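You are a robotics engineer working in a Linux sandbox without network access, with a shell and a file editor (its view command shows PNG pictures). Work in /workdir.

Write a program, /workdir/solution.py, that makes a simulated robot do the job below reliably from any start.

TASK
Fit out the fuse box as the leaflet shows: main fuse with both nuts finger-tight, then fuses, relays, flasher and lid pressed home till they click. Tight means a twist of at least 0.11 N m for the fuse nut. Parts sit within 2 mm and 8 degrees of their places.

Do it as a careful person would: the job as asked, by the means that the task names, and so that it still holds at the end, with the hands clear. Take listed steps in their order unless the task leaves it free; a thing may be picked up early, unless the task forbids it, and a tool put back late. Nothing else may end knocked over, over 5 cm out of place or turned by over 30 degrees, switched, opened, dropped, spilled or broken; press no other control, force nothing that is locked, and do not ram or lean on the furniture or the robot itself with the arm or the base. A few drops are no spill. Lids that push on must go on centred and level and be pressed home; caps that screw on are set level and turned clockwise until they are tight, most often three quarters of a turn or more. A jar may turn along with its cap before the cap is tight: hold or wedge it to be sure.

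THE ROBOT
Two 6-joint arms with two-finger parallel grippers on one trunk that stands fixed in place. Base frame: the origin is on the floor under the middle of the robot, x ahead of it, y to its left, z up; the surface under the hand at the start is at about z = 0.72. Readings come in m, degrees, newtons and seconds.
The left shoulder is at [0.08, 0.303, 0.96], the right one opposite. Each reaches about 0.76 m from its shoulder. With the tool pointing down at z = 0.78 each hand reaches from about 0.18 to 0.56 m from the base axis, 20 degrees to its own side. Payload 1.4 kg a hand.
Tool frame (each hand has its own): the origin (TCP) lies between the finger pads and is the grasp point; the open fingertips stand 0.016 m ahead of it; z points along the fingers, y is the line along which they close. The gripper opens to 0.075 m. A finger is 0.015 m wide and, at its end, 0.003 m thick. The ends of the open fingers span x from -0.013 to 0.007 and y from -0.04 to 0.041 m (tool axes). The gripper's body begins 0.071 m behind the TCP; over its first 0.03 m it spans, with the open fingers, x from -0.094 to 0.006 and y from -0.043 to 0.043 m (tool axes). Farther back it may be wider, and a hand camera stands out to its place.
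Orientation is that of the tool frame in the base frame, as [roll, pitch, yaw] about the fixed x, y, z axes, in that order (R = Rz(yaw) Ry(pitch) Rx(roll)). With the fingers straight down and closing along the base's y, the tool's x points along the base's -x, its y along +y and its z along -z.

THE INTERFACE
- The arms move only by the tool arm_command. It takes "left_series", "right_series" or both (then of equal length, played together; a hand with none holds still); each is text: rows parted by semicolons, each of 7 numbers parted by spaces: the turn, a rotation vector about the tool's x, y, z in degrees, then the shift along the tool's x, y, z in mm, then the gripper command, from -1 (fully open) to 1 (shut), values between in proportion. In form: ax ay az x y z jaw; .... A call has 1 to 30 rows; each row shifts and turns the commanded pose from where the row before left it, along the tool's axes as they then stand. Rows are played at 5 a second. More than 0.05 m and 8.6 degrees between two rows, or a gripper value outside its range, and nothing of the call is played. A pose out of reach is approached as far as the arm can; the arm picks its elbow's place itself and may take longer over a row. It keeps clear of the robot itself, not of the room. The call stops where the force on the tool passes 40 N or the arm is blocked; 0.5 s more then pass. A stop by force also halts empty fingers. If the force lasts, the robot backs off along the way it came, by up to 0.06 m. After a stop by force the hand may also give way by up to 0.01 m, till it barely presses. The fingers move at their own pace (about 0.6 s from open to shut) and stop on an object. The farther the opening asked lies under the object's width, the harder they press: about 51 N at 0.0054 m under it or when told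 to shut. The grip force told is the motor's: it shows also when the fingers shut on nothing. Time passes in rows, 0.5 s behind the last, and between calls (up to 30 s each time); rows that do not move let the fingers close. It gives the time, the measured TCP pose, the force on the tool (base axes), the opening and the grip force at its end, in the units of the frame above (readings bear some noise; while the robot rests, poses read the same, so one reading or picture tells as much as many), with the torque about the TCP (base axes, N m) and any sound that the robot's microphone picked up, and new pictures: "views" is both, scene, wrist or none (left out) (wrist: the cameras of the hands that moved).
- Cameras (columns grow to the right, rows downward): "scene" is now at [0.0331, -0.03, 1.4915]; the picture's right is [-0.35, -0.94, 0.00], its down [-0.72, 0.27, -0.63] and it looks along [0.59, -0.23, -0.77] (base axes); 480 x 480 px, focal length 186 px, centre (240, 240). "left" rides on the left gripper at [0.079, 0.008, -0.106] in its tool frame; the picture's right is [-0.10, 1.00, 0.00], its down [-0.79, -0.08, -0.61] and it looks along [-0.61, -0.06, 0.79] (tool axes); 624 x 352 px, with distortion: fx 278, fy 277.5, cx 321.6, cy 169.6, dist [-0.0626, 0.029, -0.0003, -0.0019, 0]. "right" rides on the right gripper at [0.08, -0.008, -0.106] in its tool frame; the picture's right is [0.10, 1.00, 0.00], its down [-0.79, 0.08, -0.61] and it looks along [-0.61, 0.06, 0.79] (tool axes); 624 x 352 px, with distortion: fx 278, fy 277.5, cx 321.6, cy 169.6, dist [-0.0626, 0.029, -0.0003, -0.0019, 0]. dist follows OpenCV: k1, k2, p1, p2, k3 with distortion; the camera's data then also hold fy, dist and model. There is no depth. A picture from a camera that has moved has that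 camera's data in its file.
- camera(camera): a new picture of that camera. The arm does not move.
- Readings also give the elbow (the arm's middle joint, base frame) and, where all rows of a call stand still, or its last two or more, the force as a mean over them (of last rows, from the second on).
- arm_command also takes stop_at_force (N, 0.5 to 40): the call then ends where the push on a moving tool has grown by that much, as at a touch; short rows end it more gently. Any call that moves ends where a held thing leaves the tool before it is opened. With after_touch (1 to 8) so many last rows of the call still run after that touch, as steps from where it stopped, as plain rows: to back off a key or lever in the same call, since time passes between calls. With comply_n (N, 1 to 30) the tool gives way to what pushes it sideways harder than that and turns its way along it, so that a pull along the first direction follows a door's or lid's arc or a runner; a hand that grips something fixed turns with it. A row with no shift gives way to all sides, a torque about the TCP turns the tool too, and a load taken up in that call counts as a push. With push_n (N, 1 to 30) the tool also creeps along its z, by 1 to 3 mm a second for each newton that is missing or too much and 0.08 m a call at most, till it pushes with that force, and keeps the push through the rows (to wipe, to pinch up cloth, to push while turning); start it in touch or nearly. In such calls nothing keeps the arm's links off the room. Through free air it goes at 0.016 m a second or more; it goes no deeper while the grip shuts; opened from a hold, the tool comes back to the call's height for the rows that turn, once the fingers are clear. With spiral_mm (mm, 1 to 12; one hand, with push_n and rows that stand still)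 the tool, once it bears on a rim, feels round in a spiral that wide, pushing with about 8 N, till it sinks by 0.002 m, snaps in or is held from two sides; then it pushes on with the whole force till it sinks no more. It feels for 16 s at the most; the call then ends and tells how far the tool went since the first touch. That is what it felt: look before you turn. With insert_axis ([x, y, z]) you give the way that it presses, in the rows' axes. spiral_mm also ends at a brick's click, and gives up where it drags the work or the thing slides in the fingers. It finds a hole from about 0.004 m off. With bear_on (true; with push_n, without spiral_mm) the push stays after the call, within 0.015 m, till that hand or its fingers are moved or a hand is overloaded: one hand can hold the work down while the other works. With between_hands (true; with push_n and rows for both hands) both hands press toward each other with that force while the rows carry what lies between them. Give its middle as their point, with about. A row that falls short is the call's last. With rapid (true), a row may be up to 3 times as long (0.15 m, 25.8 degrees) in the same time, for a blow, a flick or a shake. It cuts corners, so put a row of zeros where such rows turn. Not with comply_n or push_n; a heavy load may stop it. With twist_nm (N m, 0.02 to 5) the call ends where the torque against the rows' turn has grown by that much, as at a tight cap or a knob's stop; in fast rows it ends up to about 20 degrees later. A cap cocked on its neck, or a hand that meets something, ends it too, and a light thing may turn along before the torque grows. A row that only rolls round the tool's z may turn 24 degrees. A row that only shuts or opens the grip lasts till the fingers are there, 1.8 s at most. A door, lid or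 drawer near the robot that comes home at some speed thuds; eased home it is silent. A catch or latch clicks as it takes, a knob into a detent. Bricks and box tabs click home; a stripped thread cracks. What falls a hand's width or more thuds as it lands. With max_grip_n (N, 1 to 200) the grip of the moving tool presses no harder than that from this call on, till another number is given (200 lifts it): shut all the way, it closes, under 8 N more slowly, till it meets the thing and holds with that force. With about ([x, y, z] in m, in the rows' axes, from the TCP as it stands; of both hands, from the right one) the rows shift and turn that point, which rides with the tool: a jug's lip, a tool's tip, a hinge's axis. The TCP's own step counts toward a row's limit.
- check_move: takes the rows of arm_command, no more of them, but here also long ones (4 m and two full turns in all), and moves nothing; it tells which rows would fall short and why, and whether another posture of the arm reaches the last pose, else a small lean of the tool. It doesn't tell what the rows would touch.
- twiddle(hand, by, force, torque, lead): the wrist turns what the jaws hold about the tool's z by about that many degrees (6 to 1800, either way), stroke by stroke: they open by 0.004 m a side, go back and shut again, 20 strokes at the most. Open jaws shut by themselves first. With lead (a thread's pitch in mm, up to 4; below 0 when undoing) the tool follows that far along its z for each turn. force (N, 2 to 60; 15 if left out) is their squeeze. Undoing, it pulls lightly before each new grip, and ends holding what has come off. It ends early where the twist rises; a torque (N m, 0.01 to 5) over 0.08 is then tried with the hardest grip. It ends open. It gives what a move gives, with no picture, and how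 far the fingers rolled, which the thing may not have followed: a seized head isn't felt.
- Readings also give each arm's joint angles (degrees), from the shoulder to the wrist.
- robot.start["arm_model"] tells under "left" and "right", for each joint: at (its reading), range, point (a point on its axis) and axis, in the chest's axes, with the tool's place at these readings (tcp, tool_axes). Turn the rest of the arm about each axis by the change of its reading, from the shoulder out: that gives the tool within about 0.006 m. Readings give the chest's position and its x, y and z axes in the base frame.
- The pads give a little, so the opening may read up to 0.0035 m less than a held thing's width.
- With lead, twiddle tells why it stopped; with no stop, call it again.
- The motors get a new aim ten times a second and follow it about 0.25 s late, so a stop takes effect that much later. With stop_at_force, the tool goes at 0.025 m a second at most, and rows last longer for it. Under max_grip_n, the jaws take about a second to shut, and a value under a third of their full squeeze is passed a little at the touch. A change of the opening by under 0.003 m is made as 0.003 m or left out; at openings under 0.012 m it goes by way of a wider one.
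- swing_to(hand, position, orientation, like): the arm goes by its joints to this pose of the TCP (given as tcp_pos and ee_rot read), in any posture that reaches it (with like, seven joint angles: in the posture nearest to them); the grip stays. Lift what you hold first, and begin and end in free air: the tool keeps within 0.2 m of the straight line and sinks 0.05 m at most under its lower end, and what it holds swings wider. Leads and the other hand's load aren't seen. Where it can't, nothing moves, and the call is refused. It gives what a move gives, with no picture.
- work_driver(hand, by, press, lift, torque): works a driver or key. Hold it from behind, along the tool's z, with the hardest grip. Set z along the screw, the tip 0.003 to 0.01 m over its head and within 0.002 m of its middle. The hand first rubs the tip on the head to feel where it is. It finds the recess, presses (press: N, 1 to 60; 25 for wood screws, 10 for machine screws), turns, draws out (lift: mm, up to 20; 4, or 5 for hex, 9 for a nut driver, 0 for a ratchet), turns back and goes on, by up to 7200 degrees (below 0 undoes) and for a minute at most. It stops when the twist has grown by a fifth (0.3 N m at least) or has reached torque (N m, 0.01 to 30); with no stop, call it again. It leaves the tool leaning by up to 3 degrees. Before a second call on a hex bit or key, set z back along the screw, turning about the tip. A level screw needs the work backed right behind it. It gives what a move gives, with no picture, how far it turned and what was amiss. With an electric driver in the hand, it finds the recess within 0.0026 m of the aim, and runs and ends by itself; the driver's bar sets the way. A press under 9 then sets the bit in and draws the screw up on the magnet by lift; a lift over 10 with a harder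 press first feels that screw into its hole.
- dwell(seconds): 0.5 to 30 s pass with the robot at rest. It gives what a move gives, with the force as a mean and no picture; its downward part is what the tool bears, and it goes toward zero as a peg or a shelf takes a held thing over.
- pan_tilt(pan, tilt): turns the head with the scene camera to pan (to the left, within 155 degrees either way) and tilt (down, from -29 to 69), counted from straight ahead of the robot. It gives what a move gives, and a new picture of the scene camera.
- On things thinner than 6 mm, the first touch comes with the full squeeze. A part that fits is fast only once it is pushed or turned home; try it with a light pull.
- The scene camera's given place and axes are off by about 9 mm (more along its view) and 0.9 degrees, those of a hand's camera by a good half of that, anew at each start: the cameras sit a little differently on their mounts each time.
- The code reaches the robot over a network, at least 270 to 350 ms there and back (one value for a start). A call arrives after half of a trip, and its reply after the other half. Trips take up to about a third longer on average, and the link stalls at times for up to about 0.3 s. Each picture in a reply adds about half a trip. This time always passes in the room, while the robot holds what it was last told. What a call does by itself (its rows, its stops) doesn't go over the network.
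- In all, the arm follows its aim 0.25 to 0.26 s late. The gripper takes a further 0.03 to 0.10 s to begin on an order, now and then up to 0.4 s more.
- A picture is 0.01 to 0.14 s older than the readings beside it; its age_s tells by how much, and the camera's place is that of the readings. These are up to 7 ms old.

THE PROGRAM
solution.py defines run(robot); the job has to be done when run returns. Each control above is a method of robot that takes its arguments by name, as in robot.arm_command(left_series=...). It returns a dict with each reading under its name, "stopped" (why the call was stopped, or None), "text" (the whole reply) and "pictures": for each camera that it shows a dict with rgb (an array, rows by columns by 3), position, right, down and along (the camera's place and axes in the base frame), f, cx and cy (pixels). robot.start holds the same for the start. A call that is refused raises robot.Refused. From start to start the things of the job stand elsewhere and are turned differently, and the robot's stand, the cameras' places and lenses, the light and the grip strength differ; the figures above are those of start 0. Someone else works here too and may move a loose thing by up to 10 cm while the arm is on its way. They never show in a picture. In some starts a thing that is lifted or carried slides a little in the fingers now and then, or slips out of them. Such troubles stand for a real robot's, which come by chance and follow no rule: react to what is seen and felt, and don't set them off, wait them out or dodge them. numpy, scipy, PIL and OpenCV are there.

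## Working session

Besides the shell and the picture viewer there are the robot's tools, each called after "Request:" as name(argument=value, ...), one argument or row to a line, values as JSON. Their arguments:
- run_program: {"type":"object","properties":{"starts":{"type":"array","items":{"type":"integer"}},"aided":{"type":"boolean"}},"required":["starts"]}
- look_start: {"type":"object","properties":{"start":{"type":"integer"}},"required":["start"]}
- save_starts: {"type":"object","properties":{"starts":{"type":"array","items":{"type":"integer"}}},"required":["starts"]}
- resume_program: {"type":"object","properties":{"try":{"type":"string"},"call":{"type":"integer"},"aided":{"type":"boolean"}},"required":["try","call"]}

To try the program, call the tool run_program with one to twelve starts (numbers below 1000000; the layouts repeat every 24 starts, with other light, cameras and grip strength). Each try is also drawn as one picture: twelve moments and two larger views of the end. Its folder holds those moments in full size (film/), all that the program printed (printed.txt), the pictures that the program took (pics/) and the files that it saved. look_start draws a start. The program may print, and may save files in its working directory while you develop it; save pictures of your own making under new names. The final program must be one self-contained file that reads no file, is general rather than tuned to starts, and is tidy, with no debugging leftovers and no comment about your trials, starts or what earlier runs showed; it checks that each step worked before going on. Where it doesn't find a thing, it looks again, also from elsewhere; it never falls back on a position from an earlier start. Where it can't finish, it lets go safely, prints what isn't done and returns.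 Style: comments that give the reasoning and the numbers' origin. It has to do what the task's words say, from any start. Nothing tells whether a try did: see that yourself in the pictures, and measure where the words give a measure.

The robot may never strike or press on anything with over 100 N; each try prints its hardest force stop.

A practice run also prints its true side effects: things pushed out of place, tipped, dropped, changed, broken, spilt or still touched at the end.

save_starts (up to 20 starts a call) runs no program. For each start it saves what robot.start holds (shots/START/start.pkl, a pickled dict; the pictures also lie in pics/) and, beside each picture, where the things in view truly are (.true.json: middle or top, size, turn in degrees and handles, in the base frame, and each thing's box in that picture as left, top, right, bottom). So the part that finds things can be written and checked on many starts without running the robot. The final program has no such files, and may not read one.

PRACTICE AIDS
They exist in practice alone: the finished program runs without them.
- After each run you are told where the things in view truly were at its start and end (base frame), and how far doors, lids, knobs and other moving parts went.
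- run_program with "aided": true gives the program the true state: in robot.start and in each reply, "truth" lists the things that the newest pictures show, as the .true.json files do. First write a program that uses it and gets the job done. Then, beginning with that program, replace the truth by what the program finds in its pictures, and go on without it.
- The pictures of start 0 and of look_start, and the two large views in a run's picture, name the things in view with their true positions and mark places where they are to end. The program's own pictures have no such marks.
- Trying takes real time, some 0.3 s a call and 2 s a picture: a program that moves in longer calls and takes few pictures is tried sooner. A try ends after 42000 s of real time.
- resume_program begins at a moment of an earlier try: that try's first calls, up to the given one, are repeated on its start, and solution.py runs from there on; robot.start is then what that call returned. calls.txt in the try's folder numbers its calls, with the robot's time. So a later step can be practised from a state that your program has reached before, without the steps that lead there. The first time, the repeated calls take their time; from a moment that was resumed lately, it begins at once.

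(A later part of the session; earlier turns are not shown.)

```bash
cd /workdir && grep -n "finger_solids" -A32 src/s2_arm.py | head -90; grep -n "def fill" -A22 src/*.py
```

```text
16:def finger_solids(opening):
17-    """The two fingers as four convex bodies in the tool frame.
18-
19-    A finger, measured with the other hand's camera, is a wedge: 13 x 3 mm at the tip, its edge
20-    away from the camera sloping back at 47 degrees, 9 mm thick 30 mm up and 28 mm at its root.
21-    """
22-    tip = [(6, 0, 16), (-7, 0, 16), (6, 3, 16), (-7, 3, 16)]
23-    waist = [(4.5, 0, -14), (-40, 0, -14), (4.5, 8, -14), (-40, 7, -14)]
24-    root = [(4.5, 9.5, -14), (2, 0, -66), (-94, 0, -55), (2.5, 28, -54), (-94, 22, -55)]
25-    return [(np.array(a + b) * MM + [0, opening / 2, 0]) * [1, side, 1]
26-            for side in (1, -1) for a, b in ((tip, waist), (waist, root))]
27-
28-
29-GRIPPER_BODY = cuboid((-0.094, -0.047, -0.10), (0.006, 0.047, -0.062))
30-
31-
32-@functools.lru_cache(maxsize=64)
33-def gripper_points(opening):
34-    """Points of the gripper and the wrist, and the distance that each must keep from things."""
35:    fingers = finger_solids(opening)
36-    groups = [(fill(fingers[k], 3 * MM), 0.0) for k in (0, 2)] + [(fill(fingers[k], 10 * MM), 4.0) for k in (1, 3)]
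37-    groups += [(fill(GRIPPER_BODY, 14 * MM), 6.0),
38-               (np.linspace((-0.01, 0, -0.115), (0.07, 0, -0.115), 7), 14.0),    # the camera's stalk
39-               ([(0.086, 0, -0.114)], 24.0),                                     # the camera
40-               ([(-0.044, 0, z) for z in (-0.125, -0.15, -0.17, -0.2, -0.24, -0.28)], 48.0)]
41-    return (np.vstack([points for points, _ in groups]).astype(np.float32),
42-            np.concatenate([np.full(len(points), radius * MM, np.float32) for points, radius in groups]))
43-
44-
45-class Hand:
46-    """One arm with its gripper and camera.
47-
48-    Joint values `q` are always motor readings.  `tool(q)` is where the tool truly is: it adds the
49-    joint errors found by `calibrate`.  The command is tracked as joint values too, since friction
50-    and stiffness belong to the joints.
51-    """
52-
53-    def __init__(self, robot, side):
54-        self.robot, self.side = robot, side
55-        start, model = robot.start, robot.start["arm_model"][side]
56-        chest = np.array(start["chest position"], float)
57-        self.q_start = np.array(model["at"])[JOINTS] * DEG
58-        self.limits = np.array(model["range"])[JOINTS] * DEG
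59-        self.points = np.array(model["point"])[JOINTS] + chest
60-        self.axes = np.array([unit(model["axis"][j]) for j in JOINTS])
61-        self.twists = np.zeros((6, 4, 4))
62-        self.twists[:, :3, :3], self.twists[:, :3, 3] = np.cross(np.eye(3), self.axes[:, None]), np.cross(self.points, self.axes)
63-        axes = Rotation.from_matrix(np.array(model["tool_axes"]).T).as_matrix()
64-        self.tool_start = pose(model["tcp"] + chest, axes)
65-        self.shoulder, hinge, elbow, pitch, yaw, _ = self.points
66-        wrist = yaw + self.axes[4] * ((pitch - yaw) @ self.axes[4])     # where the last two axes meet
67-        self.wrist = apply(inv(self.tool_start), wrist)
--
204:        view.free = view.outside([apply(view.tool, body) for body in finger_solids(self.opening) + [fill(GRIPPER_BODY, 0.02)]], margin)
205-        keep_view(view)  #DBG
206-        return view
207-
208-    # -- moving
209-
210-    def rows(self, commands):
211-        """Rows for arm_command that pass through the given joint commands."""
212-        rows, last = [], self.command
213-        for q in commands:
214-            step = between(self.forward(last), self.forward(q))
215-            parts = int(max(np.linalg.norm(step[:3]) / 0.045, np.linalg.norm(step[3:]) / (7.8 * DEG))) + 1
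216-            for k in range(parts):
217-                d = between(*(self.forward(last + (q - last) * (k + i) / parts) for i in (0, 1)))
218-                rows.append(" ".join("%.4f" % v for v in (*d[3:] / DEG, *d[:3] / MM, self.jaw)))
219-            last = q
220-        return rows
221-
222-    def send(self, rows, **options):
223-        reply = self.robot.arm_command(**{self.side + "_series": ";".join(rows)}, **options)
224-        self.take(reply)
225-        return reply
226-
227-    def take(self, reply):
228-        self.read(reply)
229-        self.heard += " ".join(line for line in reply["text"].splitlines() if line.startswith("heard"))
230-        trace(self, reply)  #DBG
231-
232-    def play(self, commands, **options):
233-        """Commands the joints as given.  Returns whether all of it was played."""
234-        if self.adrift:
235-            self.rebase()
236-        rows = self.rows(commands)
src/s1_geom.py:110:def fill(corners, spacing):
src/s1_geom.py-111-    """Points on the faces of a body whose eight corners are ordered as those of `cuboid`."""
src/s1_geom.py-112-    corners = np.reshape(corners, (2, 2, 2, 3))
src/s1_geom.py-113-    shares = [np.linspace(0, 1, int(np.linalg.norm(np.diff(corners, axis=k), axis=-1).max() / spacing) + 2) for k in range(3)]
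src/s1_geom.py-114-    a, b, c = combinations(*shares)
src/s1_geom.py-115-    skin = (a % 1) * (b % 1) * (c % 1) == 0
src/s1_geom.py-116-    return np.einsum("in,jn,kn,ijkd->nd", *[np.array([1 - s[skin], s[skin]]) for s in (a, b, c)], corners)
src/s1_geom.py-117-
src/s1_geom.py-118-
src/s1_geom.py-119-def grid(xs, ys, z=0.0):
src/s1_geom.py-120-    X, Y = np.meshgrid(xs, ys, indexing="ij")
src/s1_geom.py-121-    return np.stack([X, Y, np.full_like(X, z)], -1)
src/s1_geom.py-122-
src/s1_geom.py-123-
src/s1_geom.py-124-# ---------------------------------------------------------------- pictures
src/s1_geom.py-125-
src/s1_geom.py-126-class View:
src/s1_geom.py-127-    """One picture and the pose of its camera (x right, y down, z along the view)."""
src/s1_geom.py-128-
src/s1_geom.py-129-    def __init__(self, picture):
src/s1_geom.py-130-        self.rgb = np.ascontiguousarray(picture["rgb"])
src/s1_geom.py-131-        axes = np.array([picture["right"], picture["down"], picture["along"]], float).T
src/s1_geom.py-132-        self.T = pose(picture["position"], Rotation.from_matrix(axes).as_matrix())
```

```bash
cd /workdir && tools/ed <<'E'
sub('s2','''    waist = [(4.5, 0, -14), (-40, 0, -14), (4.5, 8, -14), (-40, 7, -14)]
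    root = [(4.5, 9.5, -14), (2, 0, -66), (-94, 0, -55), (2.5, 28, -54), (-94, 22, -55)]
''','''    waist = [(4.5, 0, -14), (-40, 0, -14), (4.5, 9.5, -14), (-40, 7, -14)]
    root = [(2, 0, -66), (-94, 0, -55), (2.5, 28, -54), (-94, 22, -55)]
''')
E
cat tools/dry2.py; (python3 tools/dry2.py 0 60 drop > /tmp/a.txt 2>&1 & python3 tools/dry2.py 1000 60 drop > /tmp/b.txt 2>&1; wait); cat /tmp/a.txt /tmp/b.txt | cut -c1-200
```

```text
# random single-part scenarios: dry2.py seed count mode(drop|moved)
import sys; sys.path.insert(0,'/workdir/tools')
from dry import *
def layouts():
    S={s%24:r for s,r in states()}
    for run in ALL:
        s=int(run.split('start')[1])
        if s%24 not in S or s in (4,42):
            try: r=state(run,'calibrated')
            except IndexError: r=survey_of(run)[0]
            r.parts=parts_list(); r.leaflet,T=pickle.load(open('/workdir/dev/found%d.pkl'%s,'rb'))
            for p,t in zip(r.parts,T): p.T=t
            S[s%24]=r
    return S
if __name__=='__main__':
  S=layouts(); mode=sys.argv[3]; t0=time.time(); n=bad=0
  for seed in range(int(sys.argv[1]),int(sys.argv[1])+int(sys.argv[2])):
    if time.time()-t0>500: break
    g=np.random.default_rng(seed); lay=g.choice(sorted(S)); r=dry(S[lay]); k=g.choice([0,1,2,3,5,7,8,9,13,16,17] if mode!='lid' else [17]); p=r.parts[k]; K=p.kind
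    if p.T is None: continue
    for q in r.parts[:k]: q.T=r.box@q.seat; q.fitted=q.done=True
    for h in r.hands: r.park(h)
    for _ in range(200):
        if mode=='drop':
            up=K.ups[g.integers(len(K.ups)-(K.name=='blade'))]
            if K.name=='relay' and abs(up[2])<.5: up=[X,-X,Y,-Y][g.integers(4)]
            at=[p.T[:3,3],r.box[:3,3]][g.integers(2)]; at=at+(np.array([.33,0,0])-at)*g.random()+g.normal(size=3)*.03
        else: up=K.up(p.T); a=g.random()*6.28; at=p.T[:3,3]+np.array([np.cos(a),np.sin(a),0])*g.uniform(.04,.1)
        T=K.resting(up,at[0],at[1],g.random()*6.28 if K.name!='lid' else heading(p.T[:3,0])+g.normal()*.3,float(r.level(at))); sk=K.shape.edges[0].astype(np.float32)
        reach=min(np.linalg.norm((at-h.shoulder)[:2]) for h in r.hands)
        if clearances((shift(z=.002)@T)[None],sk,0*sk[:,0],r.solids([p]))[0]>.001 and r.from_edge(at)>.02 and reach<.73 and at[0]>.17: break
    else: continue
    p.T=T; r.persist(r.fit,p,2); st=r.all[0][2]; n+=1; bad+=not p.done
    if not p.done or len(st)>5 or any(x[0]=='!' for x in st): print(seed,'L%d'%lay,p.name[:10],up.astype(int),(apply(inv(r.box),T[:3,3])/MM).astype(int),'x%.0f r%.0f'%(at[0]/MM,reach/MM),p.done,' '.join(st).replace(' the '+p.name,'')[:150],flush=True)
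  print(n,bad)
10 L18 lid [0 0 1] [-11 257  23] x264 r234 True l0 !!no clear way for the left arm lay1 l0
11 L2 left nut [0 1 0] [-137   34  -21] x378 r397 True l40 lay0 l40 lay1 r20 S120/120/165/55 23s
25 L12 left nut [0 1 0] [-207  237  -21] x456 r400 True l-40 lay0 l40 lay0 l40 lay1 r40 S105/55/45/45
30 L2 right nut [0 1 0] [-246   45  -21] x273 r296 True l-40 lay0 l40 lay0 l40 lay1 r10 S180/180/180/60 30s
32 L20 left nut [0 1 0] [-47  14   6] x457 r452 True l40 lay0 l40 lay1 r0 S180/180/180/50 15s
60 0
1010 L15 left nut [0 1 0] [-211   89  -21] x311 r387 True l50 lay0 l40 lay0 r50 lay1 r0 S180/180/175/50 19s
1016 L14 right nut [0 1 0] [-167  205  -21] x347 r333 False l40 lay0 l40 lay0 l40 lay0 l40 lay0 l40 lay0 l40 lay0 !!the right nut could not be brought to its seat l40 lay0 l40 lay0 l40 lay0 l40 lay0 l
1049 L22 right nut [0 1 0] [-136   54  -21] x329 r395 False l40 lay0 l-40 lay0 l40 lay0 l40 lay0 l40 lay0 l40 lay0 !!the right nut could not be brought to its seat l40 lay0 l40 lay0 l40 lay0 l40 lay0 
60 2
```

```bash
cd /workdir && cat src/s7_plan.py
```

```text
# ---------------------------------------------------------------- planning
# Most parts lie on their side, and no one grip both lifts them and fits them.  So one hand picks the
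# part with its head sticking out, and the other takes it by the head.  A part that lies badly for
# this is first moved to a better place.

RELEASE = 5 * MM        # the fingers open by this much to let go of a fitted part
THREAD = 7.5 * MM       # a nut that rests on its stud is this far above its seat: six turns of an M8 thread
PITCH = 1.25 * MM
NUT_OPENING = 19 * MM   # 2 mm a side beyond its corners
NUT_LIFT = 10 * MM      # the fingers turn back this much higher


def backed(T, distance):
    """Tool poses drawn back, half upward and half along the fingers."""
    way = UP - T[..., :3, 2]
    return poses(T[..., :3, 3] + distance * way / np.linalg.norm(way, axis=-1, keepdims=True), T[..., :3, :3])


def strain(hand, q):
    """A cost for postures near the joints' limits or with a straight elbow; NaN when out of reach.
    The elbow's steps scatter by 0.25 degrees at a bend of 60, by 0.7 at 35 and by 1.5 at 25."""
    margin = np.minimum(q - hand.limits[:, 0], hand.limits[:, 1] - q).min(-1)
    return np.clip(1 - margin / (20 * DEG), 0, None) + np.clip((44 * DEG / q[..., 2]) ** 3 - 0.4, 0, None)


def gripper_gap(A, a, B, b):
    """The room between two grippers at the poses A and B with the openings a and b, fingertips aside."""
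    (ours, our_radii), (theirs, their_radii) = gripper_points(round(a, 3)), gripper_points(round(b, 3))
    ours, our_radii = apply(inv(B) @ A, ours[our_radii > 0]), our_radii[our_radii > 0]
    return min((cKDTree(theirs[their_radii == r]).query(ours, distance_upper_bound=0.15)[0] - our_radii).min() - r
               for r in np.unique(their_radii)[1:])


@functools.lru_cache(maxsize=1)
def meeting_places():
    """Random poses low over the bench between the arms, among which a handover is sought."""
    places = np.random.default_rng(0).uniform([0.26, -0.12, 0.79], [0.40, 0.12, 0.89], (20000, 3))
    return poses(places, Rotation.random(len(places), random_state=0).as_matrix())


class Planner(Finder):
    def seating(self, hand, part, G, width):
        """The best of the part's equal seats for a hand that holds it by G: cost, pose in the box frame."""
        seats = part.seat @ part.kind.turns
        lift = shift(z=THREAD * (part.kind.name == "nut"))      # a nut is gripped anew as it goes down
        T = self.box @ seats @ G
        cost = strain(hand, hand.postures(T, STRETCHED + 6 * DEG)) + strain(hand, hand.postures(shift(z=part.kind.hover) @ T, STRETCHED))
        cost += 0.3 * (1 + T[:, :3, 0] @ self.box[:3, 0])        # from the front the camera sees most marks
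        for k in np.argsort(cost)[:(cost < 9).sum()]:
            if self.room(hand, lift @ T[k], width + RELEASE, [part])[0] > 0.5 * MM:
                return cost[k], seats[k]
        return np.inf, None

    def fitting_grips(self, part, slack=0.7):
        """The hands and grips that can fit the part, from the best to those that cost `slack` more."""
        options = [(self.seating(hand, part, grip.G, grip.width)[0] + abs(grip.lean) / (25 * DEG) + (grip.width > 20 * MM) * 0.5, hand, grip)
                   for hand in self.hands for grip in part.kind.top_grips]
        options.sort(key=lambda option: option[0])
        return [option for option in options if option[0] < min(options[0][0] + slack, np.inf)]

    def ways(self, part, up, fitting):
        """The hands and grips that can start the part to its seat when it lies with `up` upward."""
        if up[2] > 0.5:
            return fitting
        ways = []
        for grip in () if part.kind.flat else part.kind.offering_grips(up):
            for hand in self.hands:
                costs = (cost for cost, taker, top in fitting
                         if taker is not hand and gripper_gap(grip.G, grip.width + 0.012, top.G, top.width + 0.01) > 8 * MM)
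                ways += [(cost + abs(grip.lean) / (40 * DEG), hand, grip) for cost in itertools.islice(costs, 1)]
        return ways

    def grasp_cost(self, hand, part, T, grip, elbow=BENT):
        """Cost of closing the fingers at the pose T, and the opening to come with."""
        cost = strain(hand, hand.postures(T, elbow)) + 0 * strain(hand, hand.postures(backed(T, 0.035), STRETCHED))
        if cost < 9:
            way = np.array([backed(T, d) for d in (1.5 * MM, 8 * MM, 20 * MM, 35 * MM)])
            for k, spare in enumerate((16 * MM, 10 * MM, 6 * MM)):
                opening = min(grip.width + spare, FULL_OPENING)
                room = self.room(hand, way, opening, [part] if part.kind.name != "lid" else [], floor=False).min()
                if room > 0.5 * MM and self.room(hand, way[0], opening, [part])[0] > 0:
                    return cost + 0.5 * k + np.clip(1.5 - room / (2 * MM), 0, None), opening
        return np.inf, None

    def plugged(self, part):
        """Whether the part stands in one of the block's slots."""
        return part.T[2, 2] > 0.9 and apply(part.T, part.kind.foot)[2] < self.level(part.T[:3, 3]) - 3 * MM

    def direct(self, part, fitting):
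        """A hand, grip and opening with which the part can go from where it lies to its seat."""
        options = [(cost + extra, hand, grip, opening) for cost, hand, grip in self.ways(part, part.kind.up(part.T), fitting)
                   for extra, opening in [self.grasp_cost(hand, part, part.T @ grip.G, grip)] if extra < 2.5]
        return min(options, key=lambda option: option[0])[1:] if options and not self.plugged(part) else None

    def fetches(self, part):
        """Hands, grips, twists and openings that can lift the part, best first.  Where no grip is in
        reach, the fingers come twisted against the part and turn it as they close."""
        up, options = part.kind.up(part.T), []
        grips = part.kind.prying_grips() if self.plugged(part) else part.kind.any_grips(up)
        for twists in ([0], [-12, 12], [-25, 25], [-38, 38]):
            for hand, grip, twist in itertools.product(self.hands, grips, np.array(twists) * DEG):
                T = part.T @ pose(R=rot(up * twist)) @ grip.G
                extra, opening = self.grasp_cost(hand, part, T, grip, STRETCHED)
                if extra < 9:
                    options.append((extra + grip.cost + abs(twist) / (15 * DEG), hand, grip, twist, opening))
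            if options:
                return sorted(options, key=lambda option: option[0])
        return []

    def prospects(self, part, T):
        """About how hard the part would be to lift at each of the poses T.  Where no grip will do, it is
        still better off nearer to an arm."""
        best = np.full(len(T), 8.0)
        for hand, grip in itertools.product(self.hands, part.kind.any_grips(part.kind.up(part.T))):
            cost = strain(hand, hand.postures(T @ grip.G, STRETCHED)) + grip.cost
            some = np.flatnonzero(cost < best)
            some = some[self.room(hand, backed(T[some] @ grip.G, 1.5 * MM), min(grip.width + 16 * MM, FULL_OPENING), [part]) > 0]
            best[some] = cost[some]
        reach = np.min([np.linalg.norm((T[:, :3, 3] - hand.shoulder)[:, :2], axis=1) for hand in self.hands], 0)
        return best + np.clip([reach - 0.61, 0.28 - T[:, 0, 3]], 0, None).sum(0) / 0.015

    def dragging(self, part):
        """How the fingertips can drag a part to where it is easier to lift: the hand, the tool's first and
        last pose, and the part's shift.  None if they cannot."""
        angle, length = np.meshgrid(np.arange(0, 360, 15) * DEG, np.arange(0, 0.101, 0.005), indexing="ij")
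        moves = np.stack([np.cos(angle), np.sin(angle), 0 * angle], -1) * length[..., None]
        T, skin = poses(part.T[:3, 3] + moves, part.T[:3, :3]), part.kind.shape.edges[0, ::2].astype(np.float32)
        room = np.array([clearances(line, skin, 0 * skin[:, 0], self.solids([part])) for line in T])
        cost = np.clip(0.02 - room, 0, None) / 0.008 + length / 0.06
        cost[np.cumsum(room < min(room[0, 0], 3 * MM) - 1 * MM, 1) > 0] = np.inf
        cost[cost < np.inf] += self.prospects(part, T[cost < np.inf])
        drags = sorted(((line[k], shifts[k]) for line, shifts in zip(cost, moves) for k in [2 + line[2:].argmin()]), key=lambda drag: drag[0])
        best = np.inf, None
        for (after, move), hand in itertools.product(drags[:14], self.hands):
            for depth, gap, risk in (5.5 * MM, 2.5 * MM, 0), (3 * MM, 0, 3):        # the second way needs less reach
                if after < cost[0, 0] - 0.3 and after + risk < best[0]:
                    extra, path = self.raking(hand, part, move, depth, gap)
                    if after + risk + extra < best[0]:
                        best = after + risk + extra, (hand, path, move)
        return best[1]

    def raking(self, hand, part, move, depth, gap):
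        """Cost, and first and last pose, of the shut fingers as they drag a part by `move`.  They come
        down `gap` behind it and `depth` below its top; the part trails them by some 5 mm."""
        way, across, skin = unit(move), np.cross(UP, unit(move)), apply(part.T, part.kind.opaque.edges[0])
        depth = min(np.ptp(skin[:, 2]) - 1 * MM, depth)
        height = skin[:, 2].max() - depth
        lean, roll, side = combinations(np.arange(-40, 79, 2) * DEG, np.arange(-90, 91, 15) * DEG, np.array([-30, -15, 0, 15, 30]) * DEG)
        R = attitudes(heading(part.T[:3, 3] - hand.shoulder), lean, roll, side)
        points, radii = gripper_points(0.0)
        tips = points[(radii == 0) & (points[:, 2] > 0)] @ R.transpose(0, 2, 1).astype(np.float32)
        bottom = tips[..., 2].min(1)
        ahead = np.where(tips[..., 2] < bottom[:, None] + depth, tips @ way, -1)
        bearing = np.where(ahead > ahead.max(1, keepdims=True) - 3 * MM, tips @ across, np.nan)
        left, right = np.nanmax(bearing, 1), np.nanmin(bearing, 1)
        behind = (skin[skin[:, 2] > height] @ way).min() - gap - ahead.max(1)
        T = poses(np.c_[behind, part.T[:3, 3] @ across - (left + right) / 2, height - bottom] @ [way, across, UP], R)
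        cost = 0.5 * strain(hand, hand.postures(T, STRETCHED)) + 0 * strain(hand, hand.postures(backed(T, 0.035), STRETCHED))
        cost += np.clip(2 - (left - right) / (6 * MM), 0, None) + 1 + R[:, 2, 2]        # from a narrow edge it slips aside
        fine = np.argsort(cost)[:min(600, (cost < 99).sum())]
        for first in range(0, len(fine), 16):
            some = fine[first:first + 16]
            for i, radius in itertools.product(some[self.room(hand, T[some], 0.0, [part]) > 0][:6], (np.inf, 0.15)):
                tip, shifts = apply(T[i], (0, 0, TIP)), np.outer((0.25, 0.5, 0.75, 1.0), move + 5 * MM * way)
                path = np.array([pose(tip + d, rot(np.cross(d, UP) / radius)) @ pose(-tip) @ T[i] for d in shifts])        # or it swings from the wrist
                passed = np.array([*path, backed(T[i], 0.035)])
                if not np.isnan(hand.postures(passed, STRETCHED - 2 * DEG)).any() and self.room(hand, passed, 0.0, [part]).min() > -0.5 * MM:
                    return cost[i], np.array([T[i], path[-1]])
        return np.inf, None

    def from_edge(self, points):
        """How far the points are behind the bench's front edge."""
        return apply(inv(self.box), points)[..., 0] - BENCH.corners[:, 0].min()

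    def free_places(self, part):
        """Places on the bench with room for the part and the fingers, and a cost for each."""
        places = grid(np.arange(0.26, 0.56, 0.02), np.arange(-0.34, 0.35, 0.02), self.bench).reshape(-1, 3)
        radius = np.linalg.norm(part.kind.shape.corners[:, :2], axis=1).max() if part.kind.flat else part.kind.shape.high[2] * 2
        solids = self.solids([part])
        room = np.min([np.linalg.norm(np.clip(np.abs(apply(inv(S), places + (0, 0, 0.004))) - half, 0, None), axis=1) for S, half in solids], 0) - radius
        cost = np.clip(1 - room / 0.04, 0, None) * 2 + np.linalg.norm(places[:, :2] - (0.32, 0), axis=1) * 3
        keep = np.flatnonzero((room > (-0.03 if part.kind.name == "lid" else 0.008)) & (self.from_edge(places) > 0.6 * radius + 0.03))
        keep = keep[np.argsort(cost[keep])[:70]]
        return places[keep], cost[keep]

    def staging(self, part, hand, G, fitting):
        """Where a hand that holds the part by G best lays it down: cost and pose.

        Best is a pose from which it can go to its seat.  A part that lies on a wrong face is laid
        on a better one if the grip allows.
        """
        kind, (places, crowded) = part.kind, self.free_places(part)
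        k, yaw = combinations(np.arange(len(places)), np.arange(0, 360, 15) * DEG)
        now, options, opening = kind.up(part.T), [], round(np.ptp(kind.body.corners @ G[:3, 1]) + 0.012, 3)
        turning = 6.0 if self.ways(part, now, fitting) else -6.0
        for up in np.unique([kind.up(turn(y=(180 + lean) * DEG) @ inv(G)) for lean in (-8, 8)], axis=0):
            topples = abs(up @ {"blade": Z, "main": Y}.get(kind.name, 0 * Z)) > 0.5        # then it should fall the right way
            P = kind.resting(unit(up + 0.35 * topples * kind.ups[0]), places[k, 0], places[k, 1], yaw, self.bench)
            P[:, 2, 3] += self.bench - min(lowest(P[0] @ G, *gripper_points(opening)), apply(P[0], kind.shape.corners)[:, 2].min())
            cost = crowded[k] + strain(hand, hand.postures(P @ G, STRETCHED + 8 * DEG)) + turning * (up @ now < 0.9)
            P, cost = P[cost < 99], cost[cost < 99]
            stuck = 8.0 - 3 * up[2] * kind.flat + 8 * np.linalg.norm(P[:, :2, 3] - (0.32, 0), axis=1)
            options += [(c, T, None) for c, T in zip(cost + stuck, P)]
            for way in self.ways(part, up, fitting)[:12]:
                total = cost + way[0] - fitting[0][0] + 2 * strain(way[1], way[1].postures(P @ way[2].G))
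                options += [(total[i], P[i], way) for i in np.argsort(total)[:40] if total[i] < 20]
        options.sort(key=lambda option: option[0])
        for cost, P, way in options[:150] + [option for option in options[150:] if option[2] is None][::5]:
            if self.can_lay(part, hand, P, G, opening) and (way is None or self.grasp_cost(way[1], part, P @ way[2].G, way[2])[0] < 1.5):
                return cost, P
        return np.inf, None

    def can_lay(self, part, hand, P, G, opening):
        skin = part.kind.shape.edges[0].astype(np.float32)
        return (clearances(P[None], skin, np.zeros(len(skin), np.float32), self.solids([part]))[0] > 8 * MM
                and self.room(hand, P @ G, opening, [part], floor=False)[0] > 5 * MM
                and not np.isnan(hand.postures(shift(z=0.03) @ P @ G, STRETCHED)[0]))

    def meeting(self, giver, taker, fitting):
        """A pose in the air for the part that `giver` holds, and the grip by which `taker` takes it."""
        A, best = inv(giver.grip), (np.inf, None, None)
        places = meeting_places()
        places = places[self.from_edge(places[:, :3, 3]) > 0.07]
        cost = strain(giver, giver.postures(places @ A)) + 3 * (places[:, 2, 3] - 0.79)
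        places, cost = places[cost < 9], cost[cost < 9]
        for extra, hand, grip in fitting:
            if hand is taker and extra < best[0] and gripper_gap(A, giver.opening + 0.012, grip.G, grip.width + 0.01) > 6 * MM:
                away = grip.G @ shift(z=-0.05)
                total = extra + cost + strain(taker, taker.postures(places @ grip.G)) + 0.5 * strain(taker, taker.postures(places @ away, STRETCHED))
                for k in np.argsort(total)[:(total < best[0]).sum()]:
                    if (total[k] < best[0] and self.room(giver, places[k] @ np.array([A, A @ shift(z=-0.05)])).min() > 0.02
                            and self.room(taker, places[k] @ np.array([grip.G, away]), 0.04).min() > 0.02):
                        best = total[k], places[k], grip
        return best[1:]

    def stroke(self, hand, part, height):
        """The best clockwise stroke of a nut at `height` above its seat: tool poses 5 degrees apart.

        The main fuse's body stands 12 mm from the stud, so that a finger can pass it only above its top.
        The open fingers need room only where they come down and where they let go.  Each grip turns the
        nut to the nearest flat, so only whole sixths of a turn count.  In the end a deep grip counts most.
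        """
        turns = poses((0, 0, height), Rotation.from_rotvec(np.outer(np.arange(0, -600, -5) * DEG, Z)).as_matrix())
        first, last = np.triu_indices(len(turns), 9)
        sixths = np.minimum((last - first + 3) // 12, 4 if height > 0.3 * MM else 1)
        gain, best = sixths - 0.07 * np.abs(last - first - 12 * sixths), (0, None)
        for depth, lean in itertools.product((6.5, 5.3, 4.0), (0, 10, -10, 20, -20, 30, 40, 48)):
            T = self.box @ part.seat @ turns @ Grip(part.kind, Z, Y, lean * DEG, depth * MM).G
            cost = strain(hand, hand.postures(T, STRETCHED + 6 * DEG)) + 0 * strain(hand, hand.postures(shift(z=NUT_LIFT) @ T, STRETCHED))
            fine, ends, worth = cost < 9, cost < 9, gain * depth * (1 - abs(lean) / 150)
            if fine.any() and worth.max() > best[0]:
                ends[fine], fine[fine] = [self.room(hand, T[fine], opening, [part]) > 0.3 * MM for opening in (NUT_OPENING, 13 * MM)]
                blocked = np.cumsum(~fine)
                value = worth / (1 + 0.7 * cost[first] + 0.2 * cost[last])
                value[~(ends[first] & ends[last] & (blocked[first] == blocked[last]))] = 0
                k = value.argmax()
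                if value[k] > best[0]:
                    best = value[k], T[first[k]:last[k] + 1]
        return best[1]
```

```bash
cd /workdir && cat src/s8_work.py
```

```text
# ---------------------------------------------------------------- handling

DRAG_PUSH = 2.0         # N; keeps the fingers from riding over a part that they drag
PRY_PUSH = 10.0         # N; with the block's own 4 N, it outweighs the lever's 0.45 N m
AWKWARD = 5.0           # a grip that costs more than this is a last resort


class Handler(Planner):
    def shut(self, hand, width):
        """Closes the fingers; tells whether they hold something of this width.  The pads give by up to 3.5 mm."""
        hand.jaw = 1.0
        hand.play([hand.command] * 3)
        log('shut', hand.side, hand.opening, '%.4f' % width)  #DBG
        return width - 3.5 * MM < hand.opening < width + 2 * MM

    def lower(self, hand, T, within=0.5 * MM):
        """Brings the fingers down until they or their load touch, at about the pose T."""
        way = hand.lever((0, 0, TIP))[1]
        hand.dip(2 * MM + hand.settle(pose(way / way[2] * 2 * MM) @ T, within=within, weight=0.4), 1.2)

    def withdraw(self, hand, distance=0.04):
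        """Straight up at first, to get clear of the neighbours; a stretched arm has to draw in as well."""
        start = hand.tool()
        for rise in (0.4 * distance, 0.15 * distance, 0.0):
            corner, end = shift(z=rise) @ start, backed(shift(z=rise) @ start, distance - rise)
            if not np.isnan(hand.postures(np.array([corner, end]), STRETCHED - 3 * DEG, 1.5 * DEG)).any():
                return hand.follow(hand.line(corner) + hand.line(end, start=hand.solve(corner, STRETCHED - 4 * DEG, DEG)))
        hand.follow(hand.arc(hand.q + np.array([0, -6, 6, 0, 0, 0]) * DEG))        # the shoulder up, the elbow in

    def approach(self, hand, part, G):
        """Brings the hand to 35 mm from the pose G in the part's frame, and makes sure that the part is there."""
        self.travel(hand, hand.solve(backed(part.T @ G, 0.035)))
        view = self.look(hand)
        if (not self.locate(part, view) or self.block_astray(view)) and not part.doubted:
            part.doubted = True        # if it is found here again, it was only glare
            raise Trouble("the %s or the block is not where it was" % part.name)

    def close_in(self, hand, part, G):
        """A move ends some millimetres off, so the fingers are set right before they pass the part's top."""
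        depth = apply(part.T, part.kind.body.corners)[:, 2].max() - apply(part.T @ G, PAD)[:, 2].min()
        above = backed(part.T @ G, np.clip(depth + 5 * MM, 8 * MM, 30 * MM))
        hand.go(above)
        hand.settle(above, within=1.5 * MM)
        self.locate(part, self.look(hand), read=False)
        if depth > 8 * MM:
            hand.go(backed(part.T @ G, 4 * MM), 5 * MM)

    def drag(self, part, hand, path, move):
        log('DRAG', part.name, hand.side, move / MM, hand.solve(path[0]) / DEG, np.arccos(-path[:, 2, 2]) / DEG, part.T[:3, 3] / MM)  #DBG
        hand.set_opening(0.0)
        start = part.T
        self.approach(hand, part, inv(start) @ path[0])
        T, end = pose((part.T - start)[:3, 3]) @ path        # how it is turned does not matter
        hand.go(backed(T, 12 * MM))
        hand.settle(backed(T, 10 * MM), within=1.5 * MM)
        hand.settle(T, within=1.2 * MM)
        hand.follow(hand.line(end, 4 * MM), learn=False, push=DRAG_PUSH)
        log('dragged', hand.force); shot(hand.view(), [(part.kind.shape, pose(move) @ part.T)], 'dragged', size=150)  #DBG
        part.T = pose(move) @ part.T
        self.withdraw(hand)
        self.search_again(part)
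        log('MOVED', None if part.T is None else (part.T - start)[:3, 3] / MM)  #DBG

    def pick(self, hand, part, grip, opening, twist=0.0, anyhow=False):
        """Lifts a part; returns whether it is held as planned.  If `anyhow`, another hold will do as well."""
        log('PICK', part.name, hand.side, grip.up, grip.G[:3, 1], '%.0f %.0f' % (grip.lean / DEG, twist / DEG), '%.4f %.4f' % (grip.depth, opening))  #DBG
        hand.set_opening(opening)
        G = pose(R=rot(grip.up * twist)) @ grip.G
        expected = part.T @ G
        self.approach(hand, part, G)
        if part.kind.name == "flasher" and abs(grip.up[2]) < 0.5:        # it may have rolled, which does not matter to the grip
            roll = turn(z=heading(part.kind.up(part.T)) - heading(grip.up))
            G, grip = roll @ G, Grip(part.kind, roll[:3, :3] @ grip.up, roll[:3, :3] @ grip.G[:3, 1], grip.lean, grip.depth, grip.out)
        if (np.abs(between(expected, part.T @ G)) > np.array([15, 15, 15, 30, 30, 30]) * U6).any():
            raise Trouble("the %s lies otherwise than it seemed" % part.name)
        self.close_in(hand, part, G)
        if grip.touch:
            self.lower(hand, part.T @ G)
        else:
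            hand.settle(part.T @ G, weight=0.7)
        planned = self.shut(hand, grip.width)
        if not (planned or anyhow and part.kind.thinnest < hand.opening < opening - 2 * MM):
            hand.set_opening(opening)
            raise Trouble("the fingers missed the " + part.name)
        grasp = inv(hand.tool()) @ part.T @ pose(R=rot(grip.up * twist))
        hand.load, hand.grip, part.doubted = part, inv(grip.G), False
        hand.grip[:3, :3] = rot(rotvec(grasp[:3, :3] @ hand.grip[:3, :3].T) * Y) @ hand.grip[:3, :3]        # the pads square the rest
        hand.grip[0, 3] = grasp[0, 3]
        if not grip.touch:
            hand.grip[2, 3] = grasp[2, 3]
        if self.plugged(part):
            self.pry(hand)
        self.withdraw(hand)
        hand.check_load()
        return planned

    def pry(self, hand):
        """The block would come up with a part that is plugged into it.  So the fingers rock on their tips,
        which levers the part out and holds the block down."""
        T, pivot = hand.tool(), PAD[0]
        hand.press(T, pivot, -PRY_PUSH * UP)
        for angle in (8, 16, 24):
            hand.press(T @ pose(pivot) @ turn(y=-angle * DEG) @ pose(-pivot), pivot, -PRY_PUSH * UP, onward=True)
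            log('pry', between(T, hand.tool()) / U6, hand.force, hand.moment, hand.heard)  #DBG
        hand.ease()

    def lay(self, hand, P):
        part, T = hand.load, P @ inv(hand.grip)
        log('LAY', part.name, P[:3, 3], part.kind.up(P))  #DBG
        self.travel(hand, hand.solve(shift(z=0.03) @ T))
        hand.go(shift(z=4 * MM) @ T)
        hand.check_load()
        self.lower(hand, T, 1.2 * MM)
        part.T = pose((hand.tool() @ hand.grip - P)[:3, 3] * (1, 1, 0)) @ P
        hand.set_opening(hand.opening + 0.012)
        hand.load = None
        self.withdraw(hand)

    def hand_over(self, giver, fitting):
        taker, part = self.other(giver), giver.load
        P, grip = self.meeting(giver, taker, fitting)
        if P is None:
            raise Trouble("no handover was found for the " + part.name)
        log('MEET', P[:3, 3], (P @ inv(giver.grip))[:3, 2], (P @ grip.G)[:3, 2], grip.G[:3, 1], '%.0f' % (grip.lean / DEG))  #DBG
        self.in_hand(giver, P @ inv(giver.grip))
        taker.set_opening(grip.width + 0.01)
        P = giver.tool() @ giver.grip
        self.travel(taker, taker.solve(P @ grip.G @ shift(z=-0.05)), alone=False)
        taker.go(P @ grip.G @ shift(z=-0.02))
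        taker.settle(P @ grip.G @ shift(z=-0.02), within=1.5 * MM)
        view = self.look(taker)
        Q = read_print(part.kind, self.trace_held(part.kind, P, [view], 4, 1), [view])
        if np.linalg.norm(between(P, Q)[3:]) > 30 * DEG:
            giver.grip = inv(giver.tool()) @ Q
            raise Trouble("the %s is held the wrong way round" % part.name)
        taker.go(Q @ grip.G @ shift(z=-3 * MM))
        taker.settle(Q @ grip.G)
        if not self.shut(taker, grip.width):
            taker.set_opening(grip.width + 0.01)
            raise Trouble("the %s hand missed the %s" % (taker.side, part.name))
        giver.set_opening(giver.opening + 0.012)
        taker.play([taker.command])
        taker.load, taker.grip, giver.load = part, inv(grip.G), None
        taker.grip[[0, 2], 3] = (inv(taker.tool()) @ Q)[[0, 2], 3]
        giver.go(giver.tool() @ shift(z=-0.05))
        taker.check_load()

    def move(self, part, fetches, fitting):
        """Lifts a part to a better place.  A leaning grip can turn it from a face that is of no use."""
        options, useless = [], not self.ways(part, part.kind.up(part.T), fitting)
        for hand in self.hands:
            own = [option for option in fetches if option[1] is hand]
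            for cost, _, grip, twist, opening in own[:4] + [option for option in own[4:] if useless and abs(option[2].lean) > 35 * DEG][:4]:
                options.append((cost + self.staging(part, hand, grip.G, fitting)[0], hand, grip, opening, twist))
        _, hand, grip, opening, twist = min(options, key=lambda option: option[0])
        planned = self.pick(hand, part, grip, opening, twist, anyhow=True)
        self.put_down(hand, fitting)
        if not planned or twist or part.T[2, :3] @ grip.up < 0.97:        # it may have turned or toppled
            self.search_again(part)

    def improve(self, part, fitting, limit):
        """Makes a part easier to take.  It is dragged if the best grip costs more than `limit`; if it
        cannot be got at, its neighbour has to make way."""
        fetches = self.fetches(part)
        dragging = None if fetches and fetches[0][0] < limit else self.dragging(part)
        if dragging is not None:
            return self.drag(part, *dragging)
        if fetches:
            return self.move(part, fetches, fitting)
        gaps = {other: np.linalg.norm(apply(other.T, other.kind.shape.edges[0]) - part.T[:3, 3], axis=1).min()
                for other in self.parts if other is not part and other.T is not None and not other.fitted}
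        for other in sorted(gaps, key=gaps.get):
            if gaps[other] < 0.1 and self.fetches(other):
                return self.move(other, self.fetches(other), self.fitting_grips(other))
        raise Trouble("no grip can lift the " + part.name)

    def bring(self, part):
        """Gets the part into a hand that can fit it."""
        for slack, limit in [(0.7, AWKWARD)] * 3 + [(2.0, np.inf)] * 3:
            fitting = self.fitting_grips(part, slack)
            if not fitting:
                raise Trouble("no grip can fit the " + part.name)
            way = self.direct(part, fitting)
            if way is not None:
                hand, grip, opening = way
                self.pick(hand, part, grip, opening)
                if grip.up[2] > 0.5:
                    return hand
                self.hand_over(hand, self.fitting_grips(part, slack + 0.5))
                return self.other(hand)
            self.improve(part, fitting, limit)
        raise Trouble("the %s could not be brought to its seat" % part.name)

    def put_down(self, hand, fitting):
        P = self.staging(hand.load, hand, inv(hand.grip), fitting)[1]
        if P is None:
            raise Trouble("there is no place for the " + hand.load.name)
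        self.lay(hand, P)
```

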